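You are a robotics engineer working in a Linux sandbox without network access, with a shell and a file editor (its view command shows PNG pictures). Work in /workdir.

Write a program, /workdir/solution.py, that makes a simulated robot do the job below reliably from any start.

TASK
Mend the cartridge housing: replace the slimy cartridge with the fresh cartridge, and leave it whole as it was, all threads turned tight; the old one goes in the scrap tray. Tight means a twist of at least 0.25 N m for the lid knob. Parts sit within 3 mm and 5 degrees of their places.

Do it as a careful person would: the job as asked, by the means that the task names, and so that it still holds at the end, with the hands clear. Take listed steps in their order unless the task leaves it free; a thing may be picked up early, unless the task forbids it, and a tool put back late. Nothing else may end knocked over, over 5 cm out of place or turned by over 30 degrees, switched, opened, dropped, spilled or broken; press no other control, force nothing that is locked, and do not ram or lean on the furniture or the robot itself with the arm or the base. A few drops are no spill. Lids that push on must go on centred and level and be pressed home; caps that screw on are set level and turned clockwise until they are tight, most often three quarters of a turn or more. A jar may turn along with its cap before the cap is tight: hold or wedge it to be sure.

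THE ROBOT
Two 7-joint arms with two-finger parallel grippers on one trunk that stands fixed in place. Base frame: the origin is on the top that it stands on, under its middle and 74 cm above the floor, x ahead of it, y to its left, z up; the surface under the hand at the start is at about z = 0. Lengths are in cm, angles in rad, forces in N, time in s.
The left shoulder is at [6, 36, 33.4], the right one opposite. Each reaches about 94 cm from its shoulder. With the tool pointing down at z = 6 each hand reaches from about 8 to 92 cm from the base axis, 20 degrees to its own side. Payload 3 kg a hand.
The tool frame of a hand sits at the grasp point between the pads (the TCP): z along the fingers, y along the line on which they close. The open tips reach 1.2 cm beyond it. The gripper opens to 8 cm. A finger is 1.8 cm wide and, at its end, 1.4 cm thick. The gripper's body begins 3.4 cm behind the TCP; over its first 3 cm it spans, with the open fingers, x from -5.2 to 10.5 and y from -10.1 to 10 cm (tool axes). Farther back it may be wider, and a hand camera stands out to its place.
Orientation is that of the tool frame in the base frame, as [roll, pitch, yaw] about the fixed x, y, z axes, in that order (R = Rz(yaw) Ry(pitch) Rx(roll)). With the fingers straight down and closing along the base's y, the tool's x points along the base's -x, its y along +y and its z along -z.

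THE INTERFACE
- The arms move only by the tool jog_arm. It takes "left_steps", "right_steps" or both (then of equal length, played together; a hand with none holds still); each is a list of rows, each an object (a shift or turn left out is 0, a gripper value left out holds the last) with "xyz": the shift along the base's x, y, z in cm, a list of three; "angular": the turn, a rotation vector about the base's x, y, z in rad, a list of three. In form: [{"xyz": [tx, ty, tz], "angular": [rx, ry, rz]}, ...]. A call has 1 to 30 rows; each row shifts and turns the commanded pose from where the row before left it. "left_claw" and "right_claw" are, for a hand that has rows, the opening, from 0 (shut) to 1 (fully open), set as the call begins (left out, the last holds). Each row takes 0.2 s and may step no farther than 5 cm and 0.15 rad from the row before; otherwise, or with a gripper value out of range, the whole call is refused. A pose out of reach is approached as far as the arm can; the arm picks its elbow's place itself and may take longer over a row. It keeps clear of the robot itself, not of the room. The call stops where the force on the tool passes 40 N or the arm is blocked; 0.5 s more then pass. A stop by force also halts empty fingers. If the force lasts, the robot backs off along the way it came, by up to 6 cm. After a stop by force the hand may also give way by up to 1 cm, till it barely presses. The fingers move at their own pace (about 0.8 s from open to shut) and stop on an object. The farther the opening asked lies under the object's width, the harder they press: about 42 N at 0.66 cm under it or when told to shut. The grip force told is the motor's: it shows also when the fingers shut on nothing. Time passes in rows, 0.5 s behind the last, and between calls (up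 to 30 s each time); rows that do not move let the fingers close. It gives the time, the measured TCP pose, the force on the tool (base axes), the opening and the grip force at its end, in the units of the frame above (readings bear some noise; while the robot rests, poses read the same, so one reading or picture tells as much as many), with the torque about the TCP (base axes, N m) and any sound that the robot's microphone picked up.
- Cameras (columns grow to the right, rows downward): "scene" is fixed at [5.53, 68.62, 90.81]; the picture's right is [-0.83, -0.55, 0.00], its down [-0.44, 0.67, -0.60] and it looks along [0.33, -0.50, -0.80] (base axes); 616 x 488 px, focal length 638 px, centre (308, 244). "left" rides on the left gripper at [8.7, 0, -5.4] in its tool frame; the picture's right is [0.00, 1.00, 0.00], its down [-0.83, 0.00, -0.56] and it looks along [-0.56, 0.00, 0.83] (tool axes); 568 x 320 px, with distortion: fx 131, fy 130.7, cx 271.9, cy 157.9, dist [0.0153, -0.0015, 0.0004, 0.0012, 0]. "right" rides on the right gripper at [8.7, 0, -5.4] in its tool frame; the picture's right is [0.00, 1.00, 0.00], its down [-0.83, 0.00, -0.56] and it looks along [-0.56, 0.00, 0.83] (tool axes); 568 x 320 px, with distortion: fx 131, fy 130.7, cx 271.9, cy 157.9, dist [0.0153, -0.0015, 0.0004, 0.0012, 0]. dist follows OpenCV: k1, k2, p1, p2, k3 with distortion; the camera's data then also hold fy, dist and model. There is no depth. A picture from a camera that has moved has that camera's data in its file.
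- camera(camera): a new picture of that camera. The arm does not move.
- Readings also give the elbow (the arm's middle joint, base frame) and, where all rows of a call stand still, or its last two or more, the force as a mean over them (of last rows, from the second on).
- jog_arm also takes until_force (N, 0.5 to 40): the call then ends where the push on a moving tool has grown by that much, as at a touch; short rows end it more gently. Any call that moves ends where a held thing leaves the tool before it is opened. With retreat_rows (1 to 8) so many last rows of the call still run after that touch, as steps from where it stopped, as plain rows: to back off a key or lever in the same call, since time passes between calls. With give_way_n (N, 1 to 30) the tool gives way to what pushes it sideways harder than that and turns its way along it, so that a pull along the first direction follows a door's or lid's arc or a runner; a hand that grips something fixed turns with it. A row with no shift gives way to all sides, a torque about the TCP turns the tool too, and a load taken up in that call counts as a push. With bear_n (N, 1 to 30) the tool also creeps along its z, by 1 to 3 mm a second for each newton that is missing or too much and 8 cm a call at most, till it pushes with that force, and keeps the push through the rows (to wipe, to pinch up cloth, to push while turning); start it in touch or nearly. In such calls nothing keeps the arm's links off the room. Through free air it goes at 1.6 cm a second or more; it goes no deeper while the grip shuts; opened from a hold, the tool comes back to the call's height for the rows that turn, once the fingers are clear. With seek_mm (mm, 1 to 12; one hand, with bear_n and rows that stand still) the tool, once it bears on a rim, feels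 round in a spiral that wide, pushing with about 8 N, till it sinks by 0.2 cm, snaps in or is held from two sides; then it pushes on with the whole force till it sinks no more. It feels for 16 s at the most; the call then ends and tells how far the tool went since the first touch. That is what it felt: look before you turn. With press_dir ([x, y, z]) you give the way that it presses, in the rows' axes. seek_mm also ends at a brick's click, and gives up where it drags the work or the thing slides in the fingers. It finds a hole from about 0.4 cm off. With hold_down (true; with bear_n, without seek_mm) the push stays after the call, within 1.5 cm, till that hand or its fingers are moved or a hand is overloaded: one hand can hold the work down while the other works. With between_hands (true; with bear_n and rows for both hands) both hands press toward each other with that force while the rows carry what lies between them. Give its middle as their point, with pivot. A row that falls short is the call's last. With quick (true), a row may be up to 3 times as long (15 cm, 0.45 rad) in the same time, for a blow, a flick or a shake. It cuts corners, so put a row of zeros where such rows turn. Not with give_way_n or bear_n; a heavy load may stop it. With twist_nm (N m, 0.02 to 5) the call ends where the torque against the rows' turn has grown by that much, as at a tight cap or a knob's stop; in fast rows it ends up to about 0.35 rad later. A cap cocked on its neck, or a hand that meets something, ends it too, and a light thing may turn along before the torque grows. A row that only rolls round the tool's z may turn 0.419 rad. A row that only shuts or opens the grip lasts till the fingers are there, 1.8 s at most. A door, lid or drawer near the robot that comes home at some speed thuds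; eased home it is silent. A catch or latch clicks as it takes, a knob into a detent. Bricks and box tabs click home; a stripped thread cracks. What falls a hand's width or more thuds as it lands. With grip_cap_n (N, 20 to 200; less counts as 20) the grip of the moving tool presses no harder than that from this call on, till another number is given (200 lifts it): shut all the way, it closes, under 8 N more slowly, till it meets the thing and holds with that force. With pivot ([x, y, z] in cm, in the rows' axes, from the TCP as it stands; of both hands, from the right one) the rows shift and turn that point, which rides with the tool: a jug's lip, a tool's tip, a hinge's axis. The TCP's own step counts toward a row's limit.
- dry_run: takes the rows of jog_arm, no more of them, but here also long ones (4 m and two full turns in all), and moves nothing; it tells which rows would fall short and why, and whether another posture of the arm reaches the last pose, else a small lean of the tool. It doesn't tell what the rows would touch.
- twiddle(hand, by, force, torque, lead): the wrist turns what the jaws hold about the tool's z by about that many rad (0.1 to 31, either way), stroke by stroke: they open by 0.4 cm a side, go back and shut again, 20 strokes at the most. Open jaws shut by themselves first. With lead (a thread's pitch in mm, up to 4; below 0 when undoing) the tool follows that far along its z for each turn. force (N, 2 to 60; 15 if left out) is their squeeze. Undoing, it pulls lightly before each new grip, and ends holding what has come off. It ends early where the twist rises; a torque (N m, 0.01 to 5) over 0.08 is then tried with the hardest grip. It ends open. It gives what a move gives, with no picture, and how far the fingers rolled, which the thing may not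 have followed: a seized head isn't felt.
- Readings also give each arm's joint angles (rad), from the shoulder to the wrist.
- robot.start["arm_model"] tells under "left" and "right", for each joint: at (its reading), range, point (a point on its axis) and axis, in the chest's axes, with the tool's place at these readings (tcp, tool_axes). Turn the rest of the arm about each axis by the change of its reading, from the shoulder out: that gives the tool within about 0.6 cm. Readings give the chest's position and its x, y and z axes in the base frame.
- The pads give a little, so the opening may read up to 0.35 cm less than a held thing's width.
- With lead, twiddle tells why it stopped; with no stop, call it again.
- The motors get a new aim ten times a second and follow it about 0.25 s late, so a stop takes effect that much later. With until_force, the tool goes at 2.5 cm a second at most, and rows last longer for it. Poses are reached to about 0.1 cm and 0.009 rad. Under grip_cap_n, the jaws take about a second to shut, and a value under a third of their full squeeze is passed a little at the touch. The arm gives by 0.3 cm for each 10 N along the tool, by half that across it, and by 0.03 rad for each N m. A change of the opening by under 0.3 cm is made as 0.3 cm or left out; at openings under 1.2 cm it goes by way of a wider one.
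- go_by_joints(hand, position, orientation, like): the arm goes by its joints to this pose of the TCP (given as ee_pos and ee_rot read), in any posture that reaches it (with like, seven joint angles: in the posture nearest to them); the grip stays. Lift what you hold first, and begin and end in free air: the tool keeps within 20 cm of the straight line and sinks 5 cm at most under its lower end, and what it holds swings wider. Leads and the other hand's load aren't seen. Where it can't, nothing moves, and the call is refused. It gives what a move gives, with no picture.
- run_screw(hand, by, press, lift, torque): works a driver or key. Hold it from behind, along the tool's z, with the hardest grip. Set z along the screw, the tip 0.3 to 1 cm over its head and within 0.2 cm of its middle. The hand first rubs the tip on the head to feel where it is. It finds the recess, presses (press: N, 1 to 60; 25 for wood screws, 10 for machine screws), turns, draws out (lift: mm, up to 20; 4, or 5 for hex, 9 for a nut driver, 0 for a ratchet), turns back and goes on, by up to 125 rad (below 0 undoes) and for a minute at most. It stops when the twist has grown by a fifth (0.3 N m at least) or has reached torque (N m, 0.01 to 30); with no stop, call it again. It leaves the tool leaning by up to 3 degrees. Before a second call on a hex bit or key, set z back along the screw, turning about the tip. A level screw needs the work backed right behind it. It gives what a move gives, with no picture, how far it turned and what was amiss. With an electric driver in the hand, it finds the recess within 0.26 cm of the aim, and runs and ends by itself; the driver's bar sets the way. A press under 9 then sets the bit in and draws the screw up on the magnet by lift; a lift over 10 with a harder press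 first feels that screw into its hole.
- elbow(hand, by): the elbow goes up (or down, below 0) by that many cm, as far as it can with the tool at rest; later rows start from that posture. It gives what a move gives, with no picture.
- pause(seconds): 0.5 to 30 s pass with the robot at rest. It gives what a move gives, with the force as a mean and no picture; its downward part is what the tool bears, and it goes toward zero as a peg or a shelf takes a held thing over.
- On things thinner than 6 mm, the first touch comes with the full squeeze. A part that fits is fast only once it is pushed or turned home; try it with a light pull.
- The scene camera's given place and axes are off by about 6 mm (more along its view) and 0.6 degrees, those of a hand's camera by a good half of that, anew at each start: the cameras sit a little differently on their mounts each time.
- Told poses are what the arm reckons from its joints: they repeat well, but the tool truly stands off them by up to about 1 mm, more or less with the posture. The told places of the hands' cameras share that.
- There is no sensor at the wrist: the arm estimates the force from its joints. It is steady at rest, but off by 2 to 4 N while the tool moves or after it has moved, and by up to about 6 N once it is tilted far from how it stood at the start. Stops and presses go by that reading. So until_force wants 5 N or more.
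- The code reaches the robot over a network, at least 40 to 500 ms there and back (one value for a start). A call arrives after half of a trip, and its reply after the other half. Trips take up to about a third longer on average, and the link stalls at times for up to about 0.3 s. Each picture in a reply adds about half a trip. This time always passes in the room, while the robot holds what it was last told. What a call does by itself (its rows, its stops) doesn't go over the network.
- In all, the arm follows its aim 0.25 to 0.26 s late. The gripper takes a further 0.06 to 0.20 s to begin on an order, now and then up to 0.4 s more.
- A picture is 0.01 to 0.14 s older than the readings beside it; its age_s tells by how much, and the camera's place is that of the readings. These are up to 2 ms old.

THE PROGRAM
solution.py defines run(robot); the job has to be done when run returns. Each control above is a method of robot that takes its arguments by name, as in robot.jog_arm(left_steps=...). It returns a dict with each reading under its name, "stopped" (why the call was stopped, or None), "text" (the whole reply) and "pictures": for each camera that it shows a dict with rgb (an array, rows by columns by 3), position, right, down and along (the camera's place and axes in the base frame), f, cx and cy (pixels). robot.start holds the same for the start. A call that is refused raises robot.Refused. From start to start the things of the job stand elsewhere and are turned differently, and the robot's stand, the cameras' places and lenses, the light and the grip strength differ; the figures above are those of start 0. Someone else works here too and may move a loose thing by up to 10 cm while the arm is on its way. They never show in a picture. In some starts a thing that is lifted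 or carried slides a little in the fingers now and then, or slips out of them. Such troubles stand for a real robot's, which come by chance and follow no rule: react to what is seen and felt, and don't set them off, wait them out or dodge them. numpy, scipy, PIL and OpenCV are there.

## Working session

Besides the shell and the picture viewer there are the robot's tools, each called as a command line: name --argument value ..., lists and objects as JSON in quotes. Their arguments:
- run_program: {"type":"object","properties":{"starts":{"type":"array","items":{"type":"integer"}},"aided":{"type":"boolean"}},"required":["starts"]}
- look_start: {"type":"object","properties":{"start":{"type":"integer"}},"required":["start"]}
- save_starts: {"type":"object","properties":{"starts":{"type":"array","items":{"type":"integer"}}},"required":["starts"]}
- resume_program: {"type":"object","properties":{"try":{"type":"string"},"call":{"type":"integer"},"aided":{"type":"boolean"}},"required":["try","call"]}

Start 0 reads:
time: 0.0
left_ee_pos: [42.43, 38.34, 42.87]
left_ee_rot: [3.142, 0.0, -3.14]
left_contact_force: [0.0, 0.0, 0.0]
left_moment: [0.0, 0.0, 0.0]
left_finger_gap: 8.0
left_grip_force: 0.0
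left_joint angles: [0.031, -0.62, -0.075, 2.409, -0.045, 1.351, -0.019]
left_elbow: [-5.59, 36.99, 63.88]
right_ee_pos: [57.69, -0.9, 40.89]
right_ee_rot: [-3.141, 0.001, -3.141]
right_contact_force: [0.0, 0.0, 0.0]
right_moment: [0.0, 0.0, 0.0]
right_finger_gap: 8.0
right_grip_force: 0.0
right_joint angles: [0.529, 0.201, 0.075, 1.611, -0.016, 1.328, 0.606]
right_elbow: [18.1, -28.19, 62.7]
chest position: [-0.01, -0.01, 33.38]
chest axes: [[1.0, 0.0004, 0.0], [-0.0004, 1.0, 0.0], [0.0, 0.0, 1.0]]
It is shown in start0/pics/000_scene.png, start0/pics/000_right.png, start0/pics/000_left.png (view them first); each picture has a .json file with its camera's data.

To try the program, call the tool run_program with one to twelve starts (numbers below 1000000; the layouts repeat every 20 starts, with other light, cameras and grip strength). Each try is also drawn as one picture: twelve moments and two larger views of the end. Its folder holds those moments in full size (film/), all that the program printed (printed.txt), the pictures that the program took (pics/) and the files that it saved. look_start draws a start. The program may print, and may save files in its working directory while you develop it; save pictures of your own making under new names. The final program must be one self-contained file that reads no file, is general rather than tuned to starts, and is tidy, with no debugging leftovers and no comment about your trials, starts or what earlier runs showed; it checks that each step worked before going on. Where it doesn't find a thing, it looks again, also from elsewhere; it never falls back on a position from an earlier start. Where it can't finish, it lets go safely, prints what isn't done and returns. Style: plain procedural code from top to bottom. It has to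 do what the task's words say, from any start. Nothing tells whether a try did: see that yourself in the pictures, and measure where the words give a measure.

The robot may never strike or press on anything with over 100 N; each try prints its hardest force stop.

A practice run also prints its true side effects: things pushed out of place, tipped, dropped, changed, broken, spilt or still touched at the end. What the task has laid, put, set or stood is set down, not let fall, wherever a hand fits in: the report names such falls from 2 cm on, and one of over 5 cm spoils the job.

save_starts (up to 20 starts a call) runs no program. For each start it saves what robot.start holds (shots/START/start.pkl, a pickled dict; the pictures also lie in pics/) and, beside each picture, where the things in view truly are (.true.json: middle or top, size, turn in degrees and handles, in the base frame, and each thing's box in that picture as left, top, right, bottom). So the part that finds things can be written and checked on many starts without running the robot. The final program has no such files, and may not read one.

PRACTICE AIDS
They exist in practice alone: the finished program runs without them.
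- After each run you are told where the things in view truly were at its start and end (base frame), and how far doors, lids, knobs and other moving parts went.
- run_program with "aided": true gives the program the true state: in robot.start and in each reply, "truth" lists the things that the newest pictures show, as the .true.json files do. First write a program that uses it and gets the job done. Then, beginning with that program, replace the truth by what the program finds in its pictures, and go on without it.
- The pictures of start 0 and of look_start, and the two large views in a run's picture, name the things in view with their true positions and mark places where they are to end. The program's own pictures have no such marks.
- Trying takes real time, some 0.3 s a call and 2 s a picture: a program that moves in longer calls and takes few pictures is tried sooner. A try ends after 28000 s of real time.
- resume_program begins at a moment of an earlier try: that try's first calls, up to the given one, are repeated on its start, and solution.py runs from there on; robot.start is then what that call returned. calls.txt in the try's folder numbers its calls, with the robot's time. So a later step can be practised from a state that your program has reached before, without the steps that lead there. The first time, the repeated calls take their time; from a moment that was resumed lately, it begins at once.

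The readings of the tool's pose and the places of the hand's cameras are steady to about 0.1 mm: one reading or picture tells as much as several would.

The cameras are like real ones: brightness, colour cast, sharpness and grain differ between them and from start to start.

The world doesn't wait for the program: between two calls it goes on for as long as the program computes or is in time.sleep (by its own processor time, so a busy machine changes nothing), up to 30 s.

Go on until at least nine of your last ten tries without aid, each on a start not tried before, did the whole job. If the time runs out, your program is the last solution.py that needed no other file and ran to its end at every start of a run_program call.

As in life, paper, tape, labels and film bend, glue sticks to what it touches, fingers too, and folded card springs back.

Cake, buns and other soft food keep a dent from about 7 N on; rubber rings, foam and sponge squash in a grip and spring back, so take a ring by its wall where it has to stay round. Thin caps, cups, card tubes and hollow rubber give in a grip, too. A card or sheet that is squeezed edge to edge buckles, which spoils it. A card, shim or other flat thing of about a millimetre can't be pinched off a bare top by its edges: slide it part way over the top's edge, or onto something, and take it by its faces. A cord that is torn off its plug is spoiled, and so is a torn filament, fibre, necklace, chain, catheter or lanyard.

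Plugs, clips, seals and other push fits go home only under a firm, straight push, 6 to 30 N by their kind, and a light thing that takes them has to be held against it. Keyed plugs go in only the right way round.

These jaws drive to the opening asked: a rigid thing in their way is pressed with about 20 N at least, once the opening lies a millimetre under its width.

```bash
cd /workdir; ls -laR . | head -50; for f in start0/pics/*.json; do echo $f; cat $f; echo; done
```

```text
.:
total 16
drwxr-xr-x  4 agent agent 4096 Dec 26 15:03 .
drwxr-xr-x 22 root  root  4096 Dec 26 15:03 ..
drwxr-xr-x  2 agent agent 4096 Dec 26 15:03 pics
drwxr-xr-x  3 agent agent 4096 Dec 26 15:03 start0

./pics:
total 8
drwxr-xr-x 2 agent agent 4096 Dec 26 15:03 .
drwxr-xr-x 4 agent agent 4096 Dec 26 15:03 ..

./start0:
total 12
drwxr-xr-x 3 agent agent 4096 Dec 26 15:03 .
drwxr-xr-x 4 agent agent 4096 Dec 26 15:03 ..
drwxr-xr-x 2 agent agent 4096 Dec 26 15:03 pics

./start0/pics:
total 804
drwxr-xr-x 2 agent agent   4096 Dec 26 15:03 .
drwxr-xr-x 3 agent agent   4096 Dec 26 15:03 ..
-rw-r--r-- 1 agent agent    270 Jan  1  1970 000_left.json
-rw-r--r-- 1 agent agent 218182 Jan  1  1970 000_left.png
-rw-r--r-- 1 agent agent    270 Jan  1  1970 000_right.json
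-rw-r--r-- 1 agent agent 204223 Jan  1  1970 000_right.png
-rw-r--r-- 1 agent agent    194 Jan  1  1970 000_scene.json
-rw-r--r-- 1 agent agent 375910 Jan  1  1970 000_scene.png
start0/pics/000_left.json
{"position": [33.81, 38.34, 48.23], "right": [-0.0009, 1.0, 0.0001], "down": [0.8267, 0.0007, 0.5625], "along": [0.5625, 0.0005, -0.8267], "f": 131.0, "cx": 271.9, "cy": 157.9, "fy": 130.7, "dist": [0.0153, -0.0015, 0.0004, 0.0012, 0], "model": "radial", "age_s": 0.048}
start0/pics/000_right.json
{"position": [48.97, -0.8, 46.27], "right": [-0.0003, 1.0, 0.0013], "down": [0.8264, -0.0005, 0.5631], "along": [0.5631, 0.0013, -0.8264], "f": 131.0, "cx": 271.9, "cy": 157.9, "fy": 130.7, "dist": [0.0153, -0.0015, 0.0004, 0.0012, 0], "model": "radial", "age_s": 0.041}
start0/pics/000_scene.json
{"position": [5.53, 68.62, 90.81], "right": [-0.8347, -0.5507, 0.0], "down": [-0.4415, 0.6691, -0.5978], "along": [0.3293, -0.499, -0.8016], "f": 638.0, "cx": 308.0, "cy": 244.0, "age_s": 0.108}
```

View /workdir/start0/pics/000_scene.png

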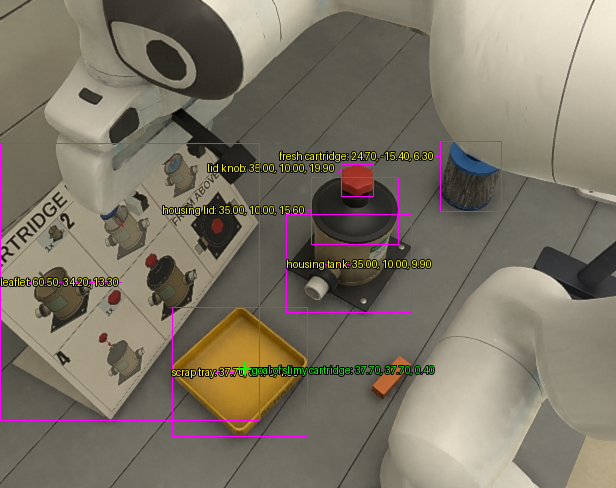

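View /workdir/start0/pics/000_right.png

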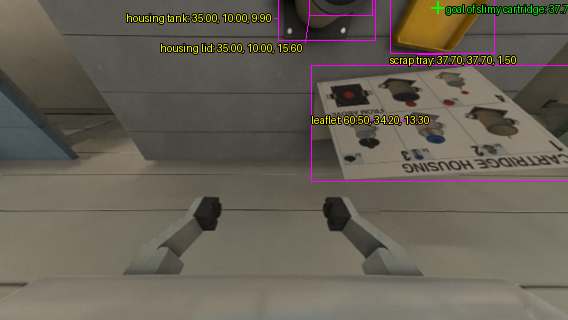

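View /workdir/start0/pics/000_left.png

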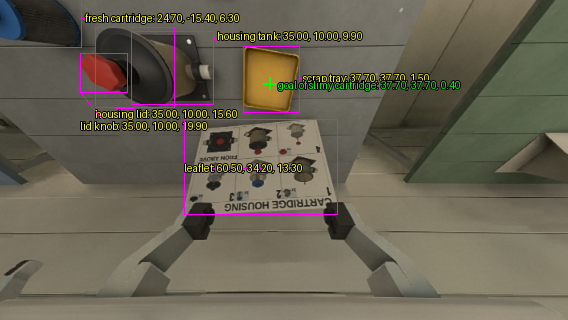

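save_starts --starts '[0,1,2,3,4,5,6,7,8,9,10,11,12,13,14,15,16,17,18,19]'

```text
shots/0: start.pkl, pics/000_scene.true.json, pics/000_right.true.json, pics/000_left.true.json
shots/1: start.pkl, pics/000_scene.true.json, pics/000_right.true.json, pics/000_left.true.json
shots/2: start.pkl, pics/000_scene.true.json, pics/000_right.true.json, pics/000_left.true.json
shots/3: start.pkl, pics/000_scene.true.json, pics/000_right.true.json, pics/000_left.true.json
shots/4: start.pkl, pics/000_scene.true.json, pics/000_right.true.json, pics/000_left.true.json
shots/5: start.pkl, pics/000_scene.true.json, pics/000_right.true.json, pics/000_left.true.json
shots/6: start.pkl, pics/000_scene.true.json, pics/000_right.true.json, pics/000_left.true.json
shots/7: start.pkl, pics/000_scene.true.json, pics/000_right.true.json, pics/000_left.true.json
shots/8: start.pkl, pics/000_scene.true.json, pics/000_right.true.json, pics/000_left.true.json
shots/9: start.pkl, pics/000_scene.true.json, pics/000_right.true.json, pics/000_left.true.json
shots/10: start.pkl, pics/000_scene.true.json, pics/000_right.true.json, pics/000_left.true.json
shots/11: start.pkl, pics/000_scene.true.json, pics/000_right.true.json, pics/000_left.true.json
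shots/12: start.pkl, pics/000_scene.true.json, pics/000_right.true.json, pics/000_left.true.json
shots/13: start.pkl, pics/000_scene.true.json, pics/000_right.true.json, pics/000_left.true.json
shots/14: start.pkl, pics/000_scene.true.json, pics/000_right.true.json, pics/000_left.true.json
shots/15: start.pkl, pics/000_scene.true.json, pics/000_right.true.json, pics/000_left.true.json
shots/16: start.pkl, pics/000_scene.true.json, pics/000_right.true.json, pics/000_left.true.json
shots/17: start.pkl, pics/000_scene.true.json, pics/000_right.true.json, pics/000_left.true.json
shots/18: start.pkl, pics/000_scene.true.json, pics/000_right.true.json, pics/000_left.true.json
shots/19: start.pkl, pics/000_scene.true.json, pics/000_right.true.json, pics/000_left.true.json
```

```bash
cd /workdir; ls shots/0 shots/0/pics; cat shots/0/pics/000_scene.true.json; echo; python3 -c "
import pickle
d=pickle.load(open('shots/0/start.pkl','rb'))
for k,v in d.items():
    if k=='pictures':
        for c,p in v.items():
            print(c,{a:(b if a!='rgb' else b.shape) for a,b in p.items()})
    else: print(k,repr(v))
"; nproc; python3 -c "import cv2,scipy,numpy,sys;print(cv2.__version__,scipy.__version__,numpy.__version__,sys.version)"; pip list 2>/dev/null | head -50
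```

```text
shots/0:
pics
start.pkl

shots/0/pics:
000_left.json
000_left.png
000_left.true.json
000_right.json
000_right.png
000_right.true.json
000_scene.json
000_scene.png
000_scene.true.json
{"time_s": 0.0, "things": [{"name": "fresh cartridge", "centre": [24.7, -15.4, 6.3], "size": [9.6, 9.6, 12.5], "yaw": 170.0, "tilt": 0, "foot_top_z": [0.0, 12.5], "box": [440, 141, 501, 211]}, {"name": "housing lid", "centre": [35.0, 10.0, 15.6], "size": [13.6, 13.6, 5.8], "yaw": -90.0, "tilt": 0, "foot_top_z": [12.7, 18.5], "box": [311, 177, 398, 244]}, {"name": "lid knob", "centre": [35.0, 10.0, 19.9], "size": [5.1, 4.4, 2.8], "yaw": -90.0, "tilt": 0, "foot_top_z": [18.5, 21.3], "box": [341, 164, 373, 196]}, {"name": "scrap", "top": [37.7, 37.7, 0.4], "size": [14.4, 14.4], "yaw": -98.0}, {"name": "leaflet", "centre": [60.5, 34.2, 13.3], "size": [42.0, 19.3, 26.5], "yaw": -85.0, "tilt": 0, "foot_top_z": [0.0, 26.5], "box": [0, 143, 259, 420]}, {"name": "scrap tray", "centre": [37.7, 37.7, 1.5], "size": [15.0, 15.0, 3.0], "yaw": -98.0, "tilt": 0, "foot_top_z": [0.0, 3.0], "box": [172, 307, 307, 436]}, {"name": "housing tank", "centre": [35.0, 10.0, 9.9], "size": [23.6, 16.0, 19.7], "yaw": -90.0, "tilt": 0, "foot_top_z": [0.0, 19.7], "box": [286, 214, 411, 312]}]}
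stopped None
text 'time: 0.0\nleft_ee_pos: [42.43, 38.34, 42.87]\nleft_ee_rot: [3.142, 0.0, -3.14]\nleft_contact_force: [0.0, 0.0, 0.0]\nleft_moment: [0.0, 0.0, 0.0]\nleft_finger_gap: 8.0\nleft_grip_force: 0.0\nleft_joint angles: [0.031, -0.62, -0.075, 2.409, -0.045, 1.351, -0.019]\nleft_elbow: [-5.59, 36.99, 63.88]\nright_ee_pos: [57.69, -0.9, 40.89]\nright_ee_rot: [-3.141, 0.001, -3.141]\nright_contact_force: [0.0, 0.0, 0.0]\nright_moment: [0.0, 0.0, 0.0]\nright_finger_gap: 8.0\nright_grip_force: 0.0\nright_joint angles: [0.529, 0.201, 0.075, 1.611, -0.016, 1.328, 0.606]\nright_elbow: [18.1, -28.19, 62.7]\nchest position: [-0.01, -0.01, 33.38]\nchest axes: [[1.0, 0.0004, 0.0], [-0.0004, 1.0, 0.0], [0.0, 0.0, 1.0]]'
time 0.0
left_ee_pos [42.43, 38.34, 42.87]
left_ee_rot [3.142, 0.0, -3.14]
left_contact_force [0.0, 0.0, 0.0]
left_moment [0.0, 0.0, 0.0]
left_finger_gap 8.0
left_grip_force 0.0
left_joint angles [0.031, -0.62, -0.075, 2.409, -0.045, 1.351, -0.019]
left_elbow [-5.59, 36.99, 63.88]
right_ee_pos [57.69, -0.9, 40.89]
right_ee_rot [-3.141, 0.001, -3.141]
right_contact_force [0.0, 0.0, 0.0]
right_moment [0.0, 0.0, 0.0]
right_finger_gap 8.0
right_grip_force 0.0
right_joint angles [0.529, 0.201, 0.075, 1.611, -0.016, 1.328, 0.606]
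right_elbow [18.1, -28.19, 62.7]
chest position [-0.01, -0.01, 33.38]
chest axes [[1.0, 0.0004, 0.0], [-0.0004, 1.0, 0.0], [0.0, 0.0, 1.0]]
scene {'position': array([ 5.53, 68.62, 90.81]), 'right': array([-0.8347, -0.5507,  0.    ]), 'down': array([-0.4415,  0.6691, -0.5978]), 'along': array([ 0.3293, -0.499 , -0.8016]), 'f': 638.0, 'cx': 308.0, 'cy': 244.0, 'age_s': 0.108, 'rgb': (488, 616, 3)}
right {'position': array([48.97, -0.8 , 46.27]), 'right': array([-3.0e-04,  1.0e+00,  1.3e-03]), 'down': array([ 8.264e-01, -5.000e-04,  5.631e-01]), 'along': array([ 0.5631,  0.0013, -0.8264]), 'f': 131.0, 'cx': 271.9, 'cy': 157.9, 'fy': 130.7, 'dist': array([ 0.0153, -0.0015,  0.0004,  0.0012,  0.    ]), 'model': 'radial', 'age_s': 0.041, 'rgb': (320, 568, 3)}
left {'position': array([33.81, 38.34, 48.23]), 'right': array([-9.e-04,  1.e+00,  1.e-04]), 'down': array([8.267e-01, 7.000e-04, 5.625e-01]), 'along': array([ 5.625e-01,  5.000e-04, -8.267e-01]), 'f': 131.0, 'cx': 271.9, 'cy': 157.9, 'fy': 130.7, 'dist': array([ 0.0153, -0.0015,  0.0004,  0.0012,  0.    ]), 'model': 'radial', 'age_s': 0.048, 'rgb': (320, 568, 3)}
arm_model {'left': {'at': [0.03194, -0.61907, -0.07575, 2.40873, -0.04485, 1.35054, -0.0192], 'range': [[-2.86234, 2.86234], [-1.72788, 1.72788], [-2.86234, 2.86234], [0.10472, 3.03687], [-2.86234, 2.86234], [-0.57596, 3.12414], [-3.64774, 2.07694]], 'point': [[6.0, 36.0, 0.0], [6.0, 36.0, 0.0], [-12.33, 36.59, 25.74], [-5.61, 37.0, 30.51], [33.65, 38.15, 30.17], [33.65, 38.15, 30.17], [42.45, 38.32, 19.47]], 'axis': [[0.0, 0.0, -1.0], [0.032, 0.9995, 0.0], [0.5799, -0.0185, -0.8145], [-0.0297, 0.9986, -0.0439], [-0.9757, -0.0194, 0.2183], [-0.0199, 0.9998, -0.0001], [-0.0002, 0.0001, 1.0]], 'slides': [False, False, False, False, False, False, False], 'tcp': [42.45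, 38.32, 9.47], 'tool_axes': [[-1.0, -0.0007, -0.0002], [-0.0007, 1.0, -0.0001], [0.0002, -0.0001, -1.0]]}, 'right': {'at': [0.52918, 0.20089, 0.07505, 1.61129, -0.01536, 1.32889, 0.6065], 'range': [[-2.86234, 2.86234], [-1.72788, 1.72788], [-2.86234, 2.86234], [0.10472, 3.03687], [-2.86234, 2.86234], [-0.57596, 3.12414], [-3.64774, 2.07694]], 'point': [[6.0, -36.0, 0.0], [6.0, -36.0, 0.0], [11.44, -32.82, 30.97], [18.09, -28.21, 29.33], [50.42, -5.94, 28.18], [50.42, -5.94, 28.18], [57.66, -0.92, 17.49]], 'axis': [[0.0, 0.0, 1.0], [-0.5049, 0.8632, 0.0], [0.1722, 0.1007, 0.9799], [-0.5669, 0.8237, 0.015], [0.7979, 0.5535, -0.2385], [-0.57, 0.8217, 0.0], [0.0009, 0.0007, -1.0]], 'slides': [False, False, False, False, False, False, False], 'tcp': [57.67, -0.91, 7.49], 'tool_axes': [[-1.0, 0.0, -0.0009], [0.0, 1.0, 0.0007], [0.0009, 0.0007, -1.0]]}}
2
4.12.0 1.16.1 2.3.5 3.13.15 (main, Aug  5 2026, 12:25:43) [GCC 15.3.0]
```

```bash
cd /workdir; python3 -c "
import pickle, numpy as np, cv2
ims=[]
for s in range(20):
    d=pickle.load(open(f'shots/{s}/start.pkl','rb'))
    im=d['pictures']['scene']['rgb'].copy()
    cv2.putText(im,str(s),(10,30),0,1,(255,255,0),2)
    ims.append(im)
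    print(s,im.shape,d['pictures']['scene']['position'],d['pictures']['scene']['f'])
for k in range(0,20,6):
    sub=ims[k:k+6]
    sub=[cv2.resize(i,(616,488)) for i in sub]
    while len(sub)<6: sub.append(np.zeros_like(sub[0]))
    m=np.vstack([np.hstack(sub[:3]),np.hstack(sub[3:])])
    cv2.imwrite(f'pics/m{k}.png',m[...,::-1])
"
```

```text
0 (488, 616, 3) [ 5.53 68.62 90.81] 638.0
1 (488, 616, 3) [-4.69 70.06 67.57] 438.5
2 (488, 616, 3) [ 14.86 -62.42  88.67] 482.2
3 (488, 616, 3) [ -9.48 -32.4   91.09] 469.6
4 (488, 616, 3) [-14.94 126.5  133.03] 670.4
5 (488, 616, 3) [18.6  81.26 69.85] 501.9
6 (488, 616, 3) [  0.5   21.73 113.37] 511.1
7 (488, 616, 3) [18.92 80.37 68.54] 517.7
8 (488, 616, 3) [ 5.47 86.44 83.97] 532.4
9 (488, 616, 3) [-10.01  -0.84  88.36] 257.1
10 (488, 616, 3) [-59.31 -88.3  118.12] 670.4
11 (488, 616, 3) [ -7.09  11.99 106.78] 558.9
12 (488, 616, 3) [ 6.37 72.39 84.68] 670.4
13 (488, 616, 3) [ 0.45 89.62 78.71] 562.5
14 (488, 616, 3) [  3.36 -73.09  80.07] 542.9
15 (488, 616, 3) [ -7.44   2.05 109.57] 490.8
16 (488, 616, 3) [-52.88 -68.53 153.58] 670.4
17 (488, 616, 3) [  6.71 -13.34 109.65] 537.1
18 (488, 616, 3) [ 14.46 -73.67  71.05] 586.7
19 (488, 616, 3) [-1.97 83.13 60.81] 600.8
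```

View /workdir/pics/m0.png

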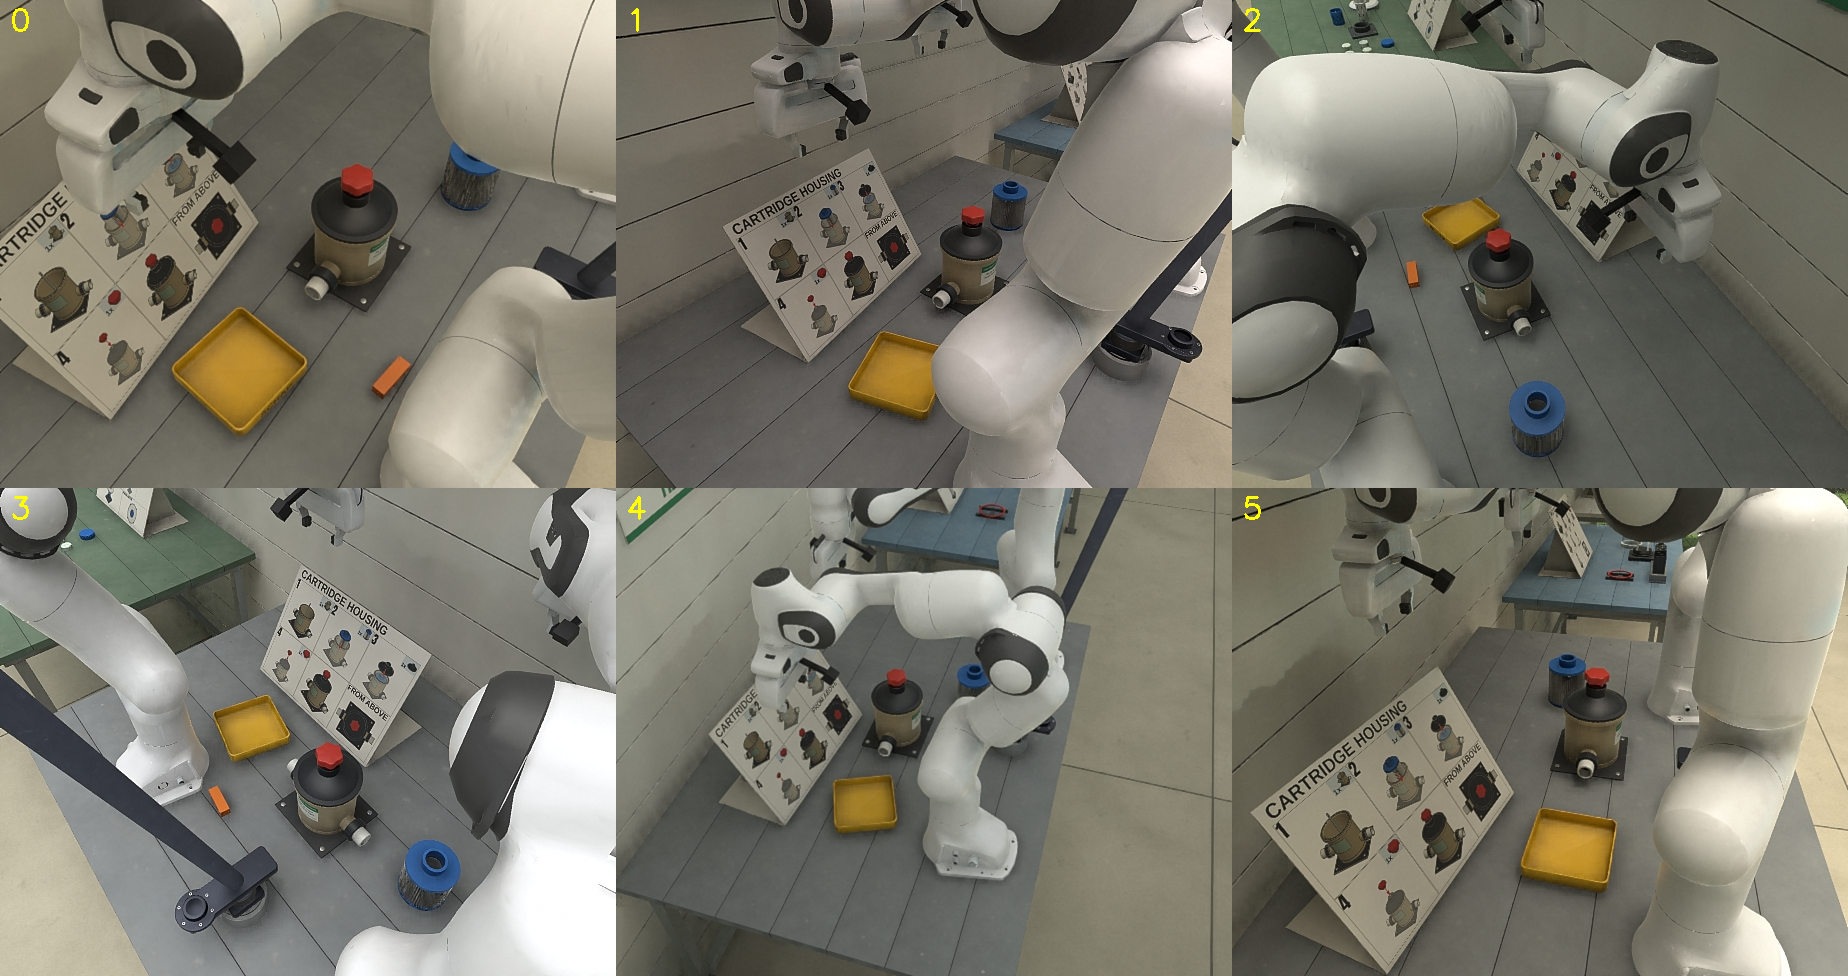

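View /workdir/pics/m6.png

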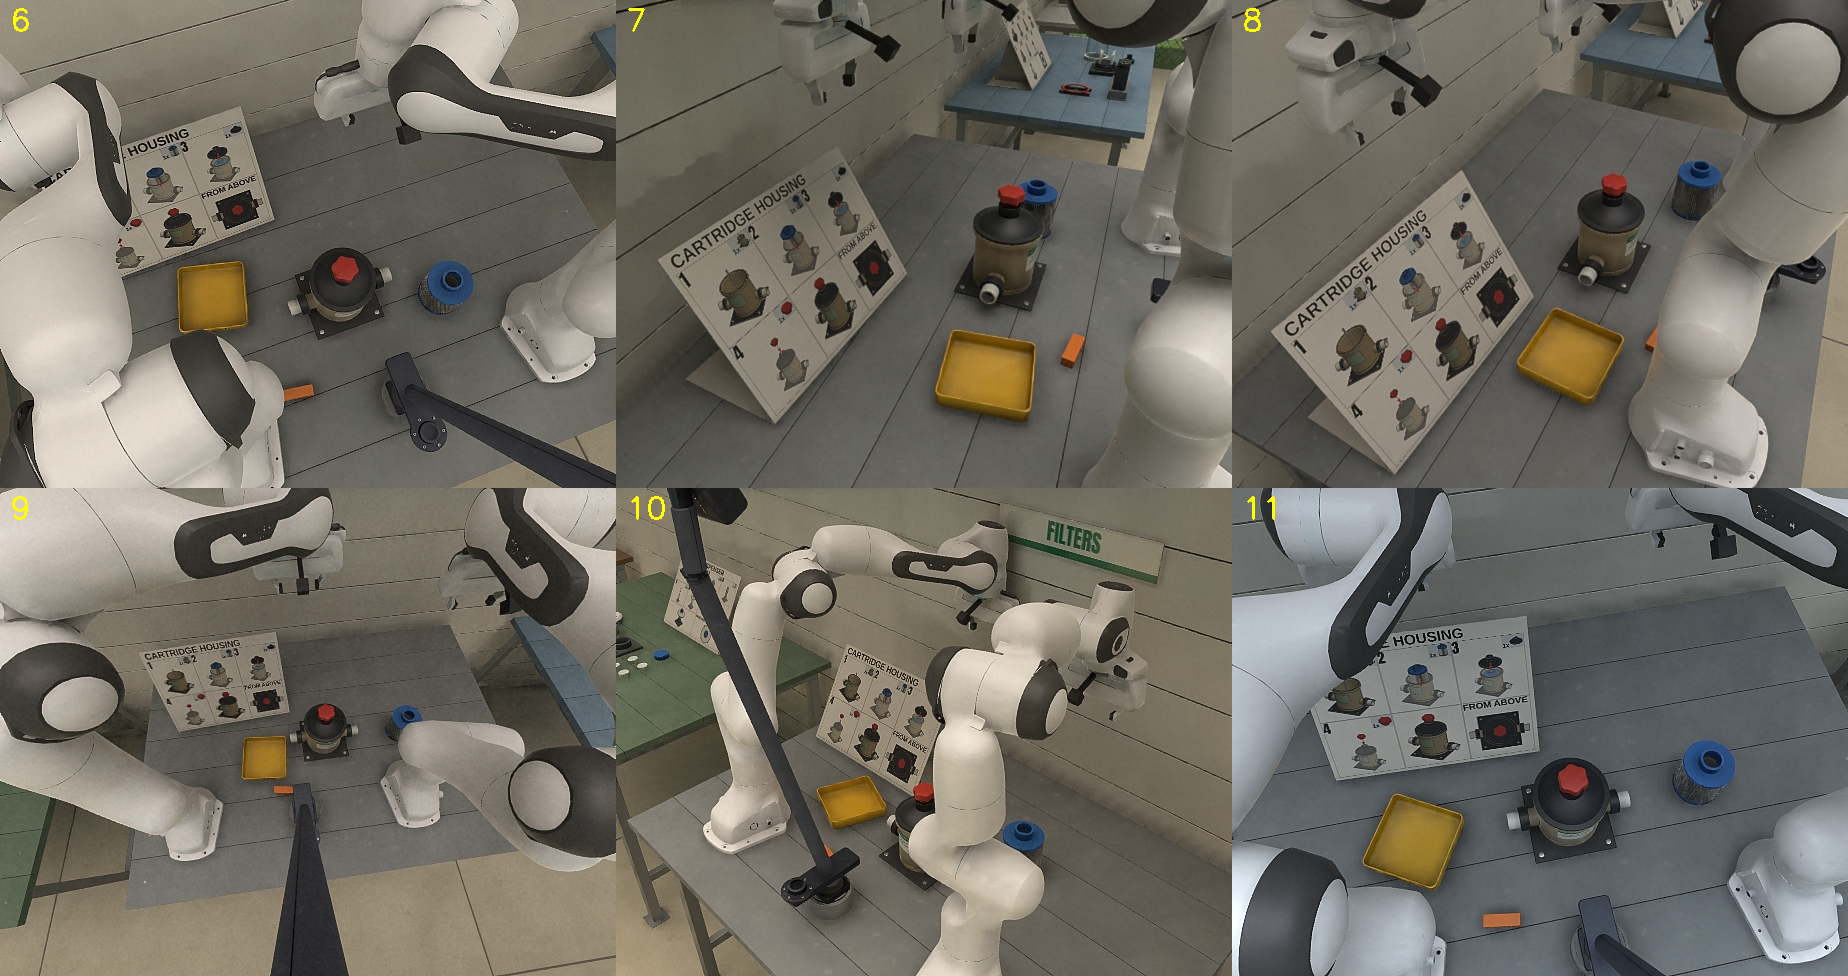

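View /workdir/pics/m12.png

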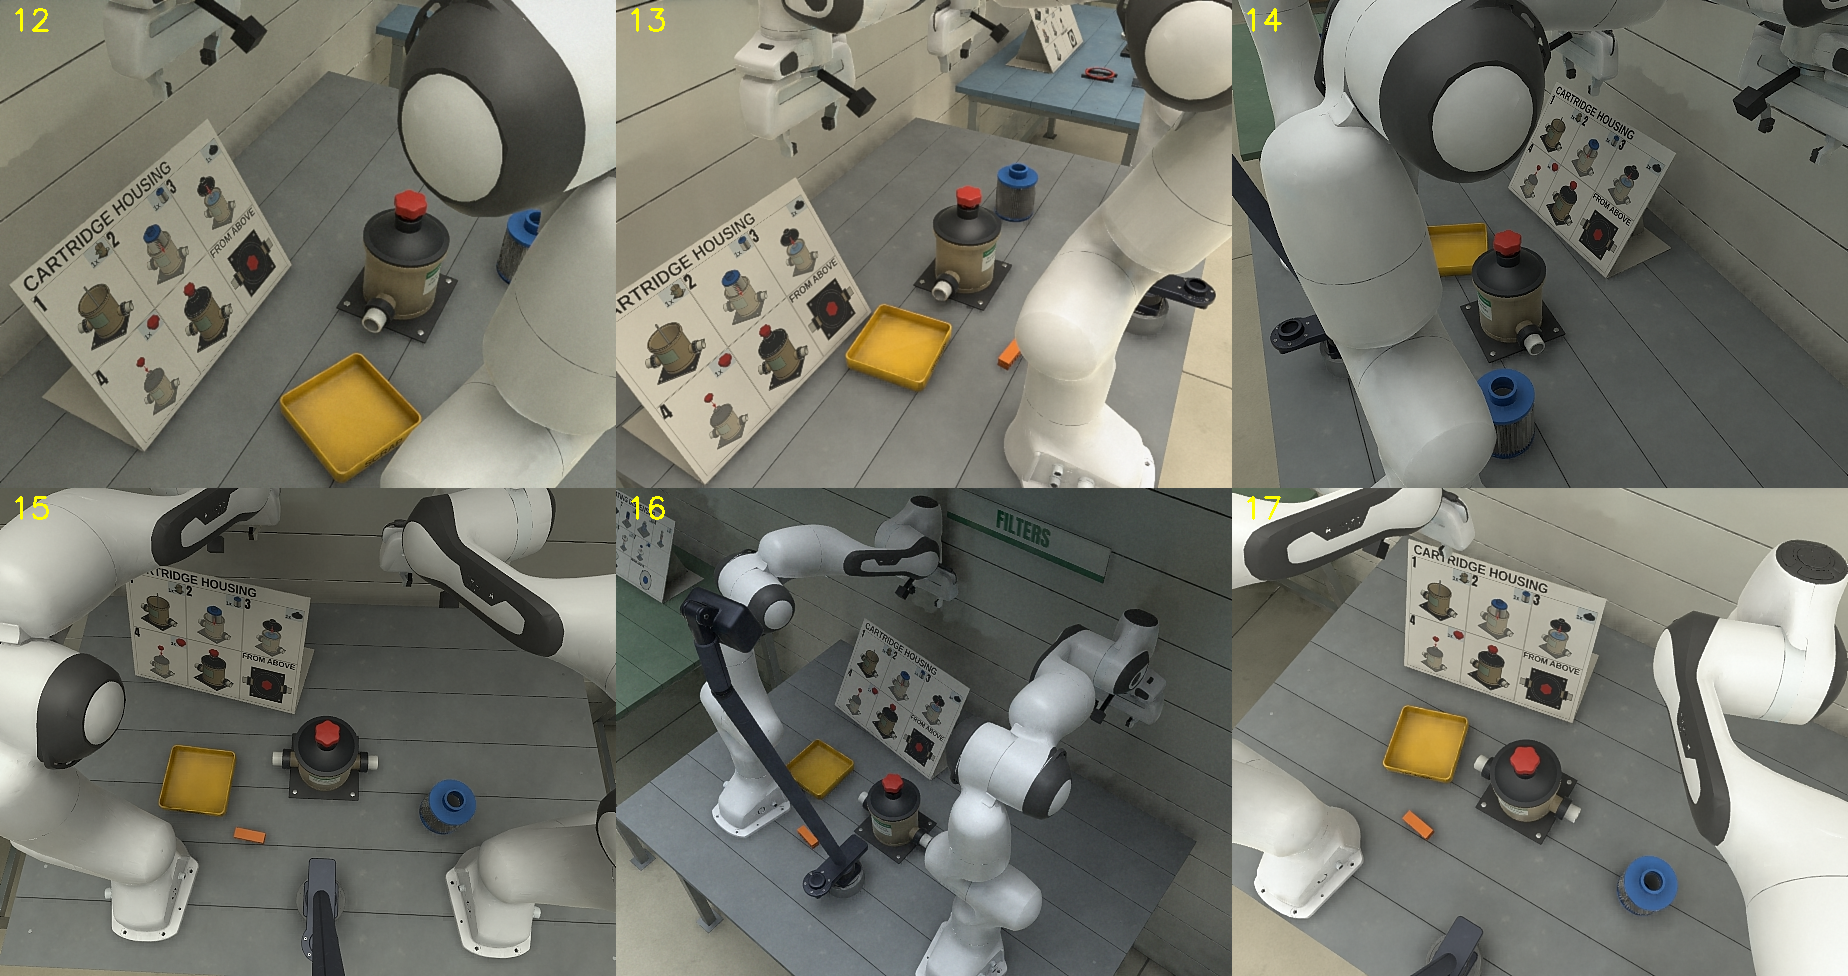

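```bash
cd /workdir; python3 -c "
import pickle, json, glob
for s in range(20):
    d=pickle.load(open(f'shots/{s}/start.pkl','rb'))
    T={}
    for f in glob.glob(f'shots/{s}/pics/*.true.json'):
        for t in json.load(open(f))['things']: T[t['name']]=t
    print('==',s,d['left_ee_pos'],d['left_ee_rot'],d['right_ee_pos'],d['right_ee_rot'],d['chest position'],d['chest axes'][0])
    for n,t in sorted(T.items()):
        if n!='scrap': print('   ',n,t.get('centre'),t['size'],t['yaw'],t.get('foot_top_z'))
"
```

```text
== 0 [42.43, 38.34, 42.87] [3.142, 0.0, -3.14] [57.69, -0.9, 40.89] [-3.141, 0.001, -3.141] [-0.01, -0.01, 33.38] [1.0, 0.0004, 0.0]
    fresh cartridge [24.7, -15.4, 6.3] [9.6, 9.6, 12.5] 170.0 [0.0, 12.5]
    housing lid [35.0, 10.0, 15.6] [13.6, 13.6, 5.8] -90.0 [12.7, 18.5]
    housing tank [35.0, 10.0, 9.9] [23.6, 16.0, 19.7] -90.0 [0.0, 19.7]
    leaflet [60.5, 34.2, 13.3] [42.0, 19.3, 26.5] -85.0 [0.0, 26.5]
    lid knob [35.0, 10.0, 19.9] [5.1, 4.4, 2.8] -90.0 [18.5, 21.3]
    scrap tray [37.7, 37.7, 1.5] [15.0, 15.0, 3.0] -98.0 [0.0, 3.0]
== 1 [51.67, 23.67, 39.97] [-3.141, 0.0, -3.142] [63.65, -23.32, 46.93] [-3.141, 0.0, 3.141] [0.02, 0.01, 33.39] [1.0, 0.0, 0.0]
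    fresh cartridge [42.3, -32.7, 6.3] [9.6, 9.6, 12.5] -35.0 [0.0, 12.5]
    housing lid [35.0, 0.0, 15.6] [13.6, 13.6, 5.8] -90.0 [12.7, 18.5]
    leaflet [59.2, 17.7, 13.3] [42.0, 19.3, 26.5] -84.0 [0.0, 26.5]
    lid knob [35.0, 0.0, 19.9] [5.1, 4.4, 2.8] -90.0 [18.5, 21.3]
    scrap tray [30.9, 29.1, 1.5] [15.0, 15.0, 3.0] -72.0 [0.0, 3.0]
== 2 [51.09, 26.43, 45.35] [3.141, 0.0, 3.14] [50.97, -23.45, 37.39] [3.141, 0.0, -3.14] [-0.0, 0.02, 33.41] [1.0, 0.0, 0.0]
    fresh cartridge [29.5, -30.2, 6.3] [9.6, 9.6, 12.5] -85.0 [0.0, 12.5]
    housing lid [35.0, 0.0, 15.6] [13.6, 13.6, 5.8] -90.0 [12.7, 18.5]
    housing tank [35.0, 0.0, 9.9] [23.6, 16.0, 19.7] -90.0 [0.0, 19.7]
    leaflet [67.6, 23.0, 13.3] [42.0, 19.3, 26.5] -84.0 [0.0, 26.5]
    lid knob [35.0, 0.0, 19.9] [5.1, 4.4, 2.8] -90.0 [18.5, 21.3]
== 3 [47.56, 35.29, 43.62] [-3.142, 0.0, -3.14] [61.42, -13.66, 40.25] [-3.141, 0.0, -3.14] [0.01, -0.01, 33.41] [1.0, 0.0004, 0.0]
    fresh cartridge [28.9, -19.4, 6.3] [9.6, 9.6, 12.5] -129.0 [0.0, 12.5]
    housing lid [25.0, 5.0, 15.6] [13.6, 13.6, 5.8] -90.0 [12.7, 18.5]
    leaflet [48.6, 28.9, 13.3] [42.0, 19.3, 26.5] -90.0 [0.0, 26.5]
    lid knob [25.0, 5.0, 19.9] [5.1, 4.4, 2.8] -90.0 [18.5, 21.3]
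== 4 [42.66, 34.16, 37.67] [-3.141, 0.0, -3.141] [48.34, -4.37, 42.33] [3.142, 0.0, 3.141] [0.0, -0.01, 33.39] [1.0, 0.0, 0.0]
    fresh cartridge [13.4, -12.9, 6.3] [9.6, 9.6, 12.5] 24.0 [0.0, 12.5]
    housing lid [30.0, 5.0, 15.6] [13.6, 13.6, 5.8] -90.0 [12.7, 18.5]
    housing tank [30.0, 5.0, 9.9] [23.6, 16.0, 19.7] -90.0 [0.0, 19.7]
    leaflet [53.7, 21.5, 13.3] [42.0, 19.3, 26.5] -96.0 [0.0, 26.5]
    lid knob [30.0, 5.0, 19.9] [5.1, 4.4, 2.8] -90.0 [18.5, 21.3]
    scrap tray [29.7, 32.2, 1.5] [15.0, 15.0, 3.0] -66.0 [0.0, 3.0]
== 5 [57.39, 9.8, 38.33] [-3.141, 0.0, -3.14] [46.96, -37.96, 40.03] [3.141, 0.0, -3.141] [0.01, -0.0, 33.4] [1.0, 0.0004, 0.0]
    fresh cartridge [34.5, -32.9, 6.3] [9.6, 9.6, 12.5] -110.0 [0.0, 12.5]
    housing lid [25.0, -10.0, 15.6] [13.6, 13.6, 5.8] -90.0 [12.7, 18.5]
    leaflet [52.4, 25.3, 13.3] [42.0, 19.3, 26.5] -101.0 [0.0, 26.5]
    lid knob [25.0, -10.0, 19.9] [5.1, 4.4, 2.8] -90.0 [18.5, 21.3]
== 6 [51.65, 46.14, 38.4] [3.141, 0.0, -3.14] [40.87, -4.48, 46.6] [-3.14, -0.002, -3.142] [0.02, -0.01, 33.39] [1.0, 0.0004, 0.0]
    fresh cartridge [17.5, -16.7, 6.3] [9.6, 9.6, 12.5] -44.0 [0.0, 12.5]
    housing lid [25.0, 5.0, 15.6] [13.6, 13.6, 5.8] -90.0 [12.7, 18.5]
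    leaflet [56.5, 34.3, 13.3] [42.0, 19.3, 26.5] -88.0 [0.0, 26.5]
    lid knob [25.0, 5.0, 19.9] [5.1, 4.4, 2.8] -90.0 [18.5, 21.3]
    scrap tray [34.0, 32.1, 1.5] [15.0, 15.0, 3.0] -103.0 [0.0, 3.0]
== 7 [61.1, 11.56, 42.67] [-3.14, 0.0, -3.14] [53.91, -32.69, 40.33] [-3.138, 0.004, -3.136] [0.01, -0.02, 33.41] [1.0, 0.0, 0.0]
    fresh cartridge [33.3, -26.4, 6.3] [9.6, 9.6, 12.5] -5.0 [0.0, 12.5]
    housing lid [35.0, -5.0, 15.6] [13.6, 13.6, 5.8] -90.0 [12.7, 18.5]
    leaflet [65.6, 21.1, 13.3] [42.0, 19.3, 26.5] -96.0 [0.0, 26.5]
    lid knob [35.0, -5.0, 19.9] [5.1, 4.4, 2.8] -90.0 [18.5, 21.3]
== 8 [54.66, 37.74, 44.95] [-3.141, 0.0, 3.14] [49.86, -15.0, 38.23] [3.14, 0.0, -3.14] [0.01, -0.01, 33.41] [1.0, 0.0, 0.0]
    fresh cartridge [17.7, -20.6, 6.3] [9.6, 9.6, 12.5] -121.0 [0.0, 12.5]
    housing lid [30.0, 5.0, 15.6] [13.6, 13.6, 5.8] -90.0 [12.7, 18.5]
    housing tank [30.0, 5.0, 9.9] [23.6, 16.0, 19.7] -90.0 [0.0, 19.7]
    leaflet [49.8, 42.6, 13.3] [42.0, 19.3, 26.5] -94.0 [0.0, 26.5]
    lid knob [30.0, 5.0, 19.9] [5.1, 4.4, 2.8] -90.0 [18.5, 21.3]
== 9 [48.15, -5.63, 44.52] [-3.142, 0.0, -3.141] [36.25, -44.46, 45.12] [-3.142, 0.0, -3.141] [-0.01, -0.0, 33.39] [1.0, 0.0004, 0.0]
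    fresh cartridge [24.5, -37.9, 6.3] [9.6, 9.6, 12.5] 1.0 [0.0, 12.5]
    housing lid [25.0, -10.0, 15.6] [13.6, 13.6, 5.8] -90.0 [12.7, 18.5]
    lid knob [25.0, -10.0, 19.9] [5.1, 4.4, 2.8] -90.0 [18.5, 21.3]
== 10 [68.39, 14.84, 39.06] [3.142, 0.0, -3.14] [56.82, -26.78, 38.41] [-3.142, -0.001, 3.141] [-0.01, -0.01, 33.41] [1.0, 0.0, 0.0]
    fresh cartridge [38.6, -23.7, 6.3] [9.6, 9.6, 12.5] 85.0 [0.0, 12.5]
    housing lid [25.0, -5.0, 15.6] [13.6, 13.6, 5.8] -90.0 [12.7, 18.5]
    leaflet [47.9, 34.0, 13.3] [42.0, 19.3, 26.5] -89.0 [0.0, 26.5]
    lid knob [25.0, -5.0, 19.9] [5.1, 4.4, 2.8] -90.0 [18.5, 21.3]
== 11 [49.88, 22.63, 44.75] [3.141, 0.0, 3.141] [49.9, -21.75, 46.22] [3.141, 0.0, -3.142] [0.0, 0.01, 33.38] [1.0, 0.0, 0.0]
    fresh cartridge [26.9, -27.2, 6.3] [9.6, 9.6, 12.5] 101.0 [0.0, 12.5]
    housing lid [25.0, 0.0, 15.6] [13.6, 13.6, 5.8] -90.0 [12.7, 18.5]
    leaflet [50.4, 23.3, 13.3] [42.0, 19.3, 26.5] -92.0 [0.0, 26.5]
    lid knob [25.0, 0.0, 19.9] [5.1, 4.4, 2.8] -90.0 [18.5, 21.3]
== 12 [53.29, 14.84, 46.19] [-3.141, 0.0, 3.14] [51.4, -32.09, 47.23] [-3.142, 0.0, 3.141] [-0.01, 0.01, 33.4] [1.0, 0.0, 0.0]
    fresh cartridge [12.7, -21.2, 6.3] [9.6, 9.6, 12.5] -110.0 [0.0, 12.5]
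    housing lid [30.0, -5.0, 15.6] [13.6, 13.6, 5.8] -90.0 [12.7, 18.5]
    leaflet [59.1, 18.6, 13.3] [42.0, 19.3, 26.5] -90.0 [0.0, 26.5]
    lid knob [30.0, -5.0, 19.9] [5.1, 4.4, 2.8] -90.0 [18.5, 21.3]
== 13 [48.73, 32.42, 42.35] [3.142, 0.0, -3.142] [49.01, -17.18, 37.83] [-3.142, 0.0, -3.141] [0.0, 0.0, 33.4] [1.0, 0.0, 0.0]
    fresh cartridge [34.5, -23.4, 6.3] [9.6, 9.6, 12.5] 20.0 [0.0, 12.5]
    housing lid [35.0, 5.0, 15.6] [13.6, 13.6, 5.8] -90.0 [12.7, 18.5]
    housing tank [35.0, 5.0, 9.9] [23.6, 16.0, 19.7] -90.0 [0.0, 19.7]
    leaflet [57.2, 44.1, 13.3] [42.0, 19.3, 26.5] -93.0 [0.0, 26.5]
    lid knob [35.0, 5.0, 19.9] [5.1, 4.4, 2.8] -90.0 [18.5, 21.3]
    scrap tray [36.6, 29.5, 1.5] [15.0, 15.0, 3.0] -85.0 [0.0, 3.0]
== 14 [56.19, 16.66, 37.1] [-3.141, 0.0, 3.141] [59.77, -31.37, 46.62] [-3.141, 0.0, -3.141] [0.01, -0.0, 33.41] [1.0, 0.0, 0.0]
    fresh cartridge [19.3, -27.0, 6.3] [9.6, 9.6, 12.5] -59.0 [0.0, 12.5]
    housing lid [30.0, -5.0, 15.6] [13.6, 13.6, 5.8] -90.0 [12.7, 18.5]
    leaflet [60.3, 19.3, 13.3] [42.0, 19.3, 26.5] -83.0 [0.0, 26.5]
    lid knob [30.0, -5.0, 19.9] [5.1, 4.4, 2.8] -90.0 [18.5, 21.3]
== 15 [61.87, 20.12, 39.82] [-3.141, 0.0, 3.141] [49.71, -17.08, 42.79] [-3.141, 0.0, 3.141] [0.0, 0.01, 33.39] [1.0, 0.0, 0.0]
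    fresh cartridge [20.0, -26.5, 6.3] [9.6, 9.6, 12.5] -61.0 [0.0, 12.5]
    housing lid [30.0, 0.0, 15.6] [13.6, 13.6, 5.8] -90.0 [12.7, 18.5]
    leaflet [57.1, 26.1, 13.3] [42.0, 19.3, 26.5] -103.0 [0.0, 26.5]
    lid knob [30.0, 0.0, 19.9] [5.1, 4.4, 2.8] -90.0 [18.5, 21.3]
== 16 [63.28, 24.62, 39.91] [3.142, 0.0, 3.141] [57.31, -36.04, 38.91] [-3.141, 0.0, -3.142] [0.0, -0.01, 33.41] [1.0, 0.0, 0.0]
    housing lid [20.0, 0.0, 15.6] [13.6, 13.6, 5.8] -90.0 [12.7, 18.5]
    leaflet [50.0, 22.5, 13.3] [42.0, 19.3, 26.5] -96.0 [0.0, 26.5]
    lid knob [20.0, 0.0, 19.9] [5.1, 4.4, 2.8] -90.0 [18.5, 21.3]
== 17 [52.97, 34.53, 42.76] [-3.139, 0.0, -3.14] [51.25, -18.97, 41.1] [-3.141, 0.0, 3.141] [0.0, 0.01, 33.39] [1.0, 0.0, 0.0]
    fresh cartridge [29.0, -24.5, 6.3] [9.6, 9.6, 12.5] -56.0 [0.0, 12.5]
    housing lid [35.0, 5.0, 15.6] [13.6, 13.6, 5.8] -90.0 [12.7, 18.5]
    leaflet [60.7, 26.7, 13.3] [42.0, 19.3, 26.5] -81.0 [0.0, 26.5]
    lid knob [35.0, 5.0, 19.9] [5.1, 4.4, 2.8] -90.0 [18.5, 21.3]
== 18 [51.91, 10.62, 45.27] [3.141, 0.0, 3.142] [43.78, -30.41, 38.75] [3.141, 0.0, -3.141] [0.01, 0.0, 33.4] [1.0, 0.0004, 0.0]
    fresh cartridge [24.0, -28.5, 6.3] [9.6, 9.6, 12.5] -33.0 [0.0, 12.5]
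    housing lid [25.0, -5.0, 15.6] [13.6, 13.6, 5.8] -90.0 [12.7, 18.5]
    leaflet [54.1, 24.1, 13.3] [42.0, 19.3, 26.5] -79.0 [0.0, 26.5]
    lid knob [25.0, -5.0, 19.9] [5.1, 4.4, 2.8] -90.0 [18.5, 21.3]
== 19 [49.63, 26.43, 46.42] [3.141, 0.0, 3.141] [69.45, -35.95, 38.95] [3.141, 0.0, 3.142] [-0.01, -0.03, 33.4] [1.0, 0.0, 0.0]
    fresh cartridge [37.0, -20.5, 6.3] [9.6, 9.6, 12.5] 164.0 [0.0, 12.5]
    housing lid [25.0, 0.0, 15.6] [13.6, 13.6, 5.8] -90.0 [12.7, 18.5]
    leaflet [50.8, 20.3, 13.3] [42.0, 19.3, 26.5] -103.0 [0.0, 26.5]
    lid knob [25.0, 0.0, 19.9] [5.1, 4.4, 2.8] -90.0 [18.5, 21.3]
```

```bash
cd /workdir; cat > crop.py <<'EOF'
import sys, cv2, pickle, numpy as np
def load(s,c='scene'):
    return pickle.load(open(f'shots/{s}/start.pkl','rb'))['pictures'][c]['rgb'][...,::-1]
EOF
python3 -c "
from crop import *
a=load(12)[110:460,0:310]
cv2.imwrite('pics/leaf.png',cv2.resize(a,None,fx=3.5,fy=3.5,interpolation=cv2.INTER_CUBIC))
b=[load(12)[180:350,320:480],load(11)[240:410,260:420],load(2)[320:488,230:390],load(11)[220:390,400:560], load(13)[150:320,280:440], load(19)[150:320,280:440]]
b=[cv2.resize(i,(560,595),interpolation=cv2.INTER_CUBIC) for i in b]
cv2.imwrite('pics/parts.png',np.vstack([np.hstack(b[:3]),np.hstack(b[3:])]))
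cv2.imwrite('pics/s19.png',np.hstack([load(18),load(19)]))
"
```

```text
(no output)
```

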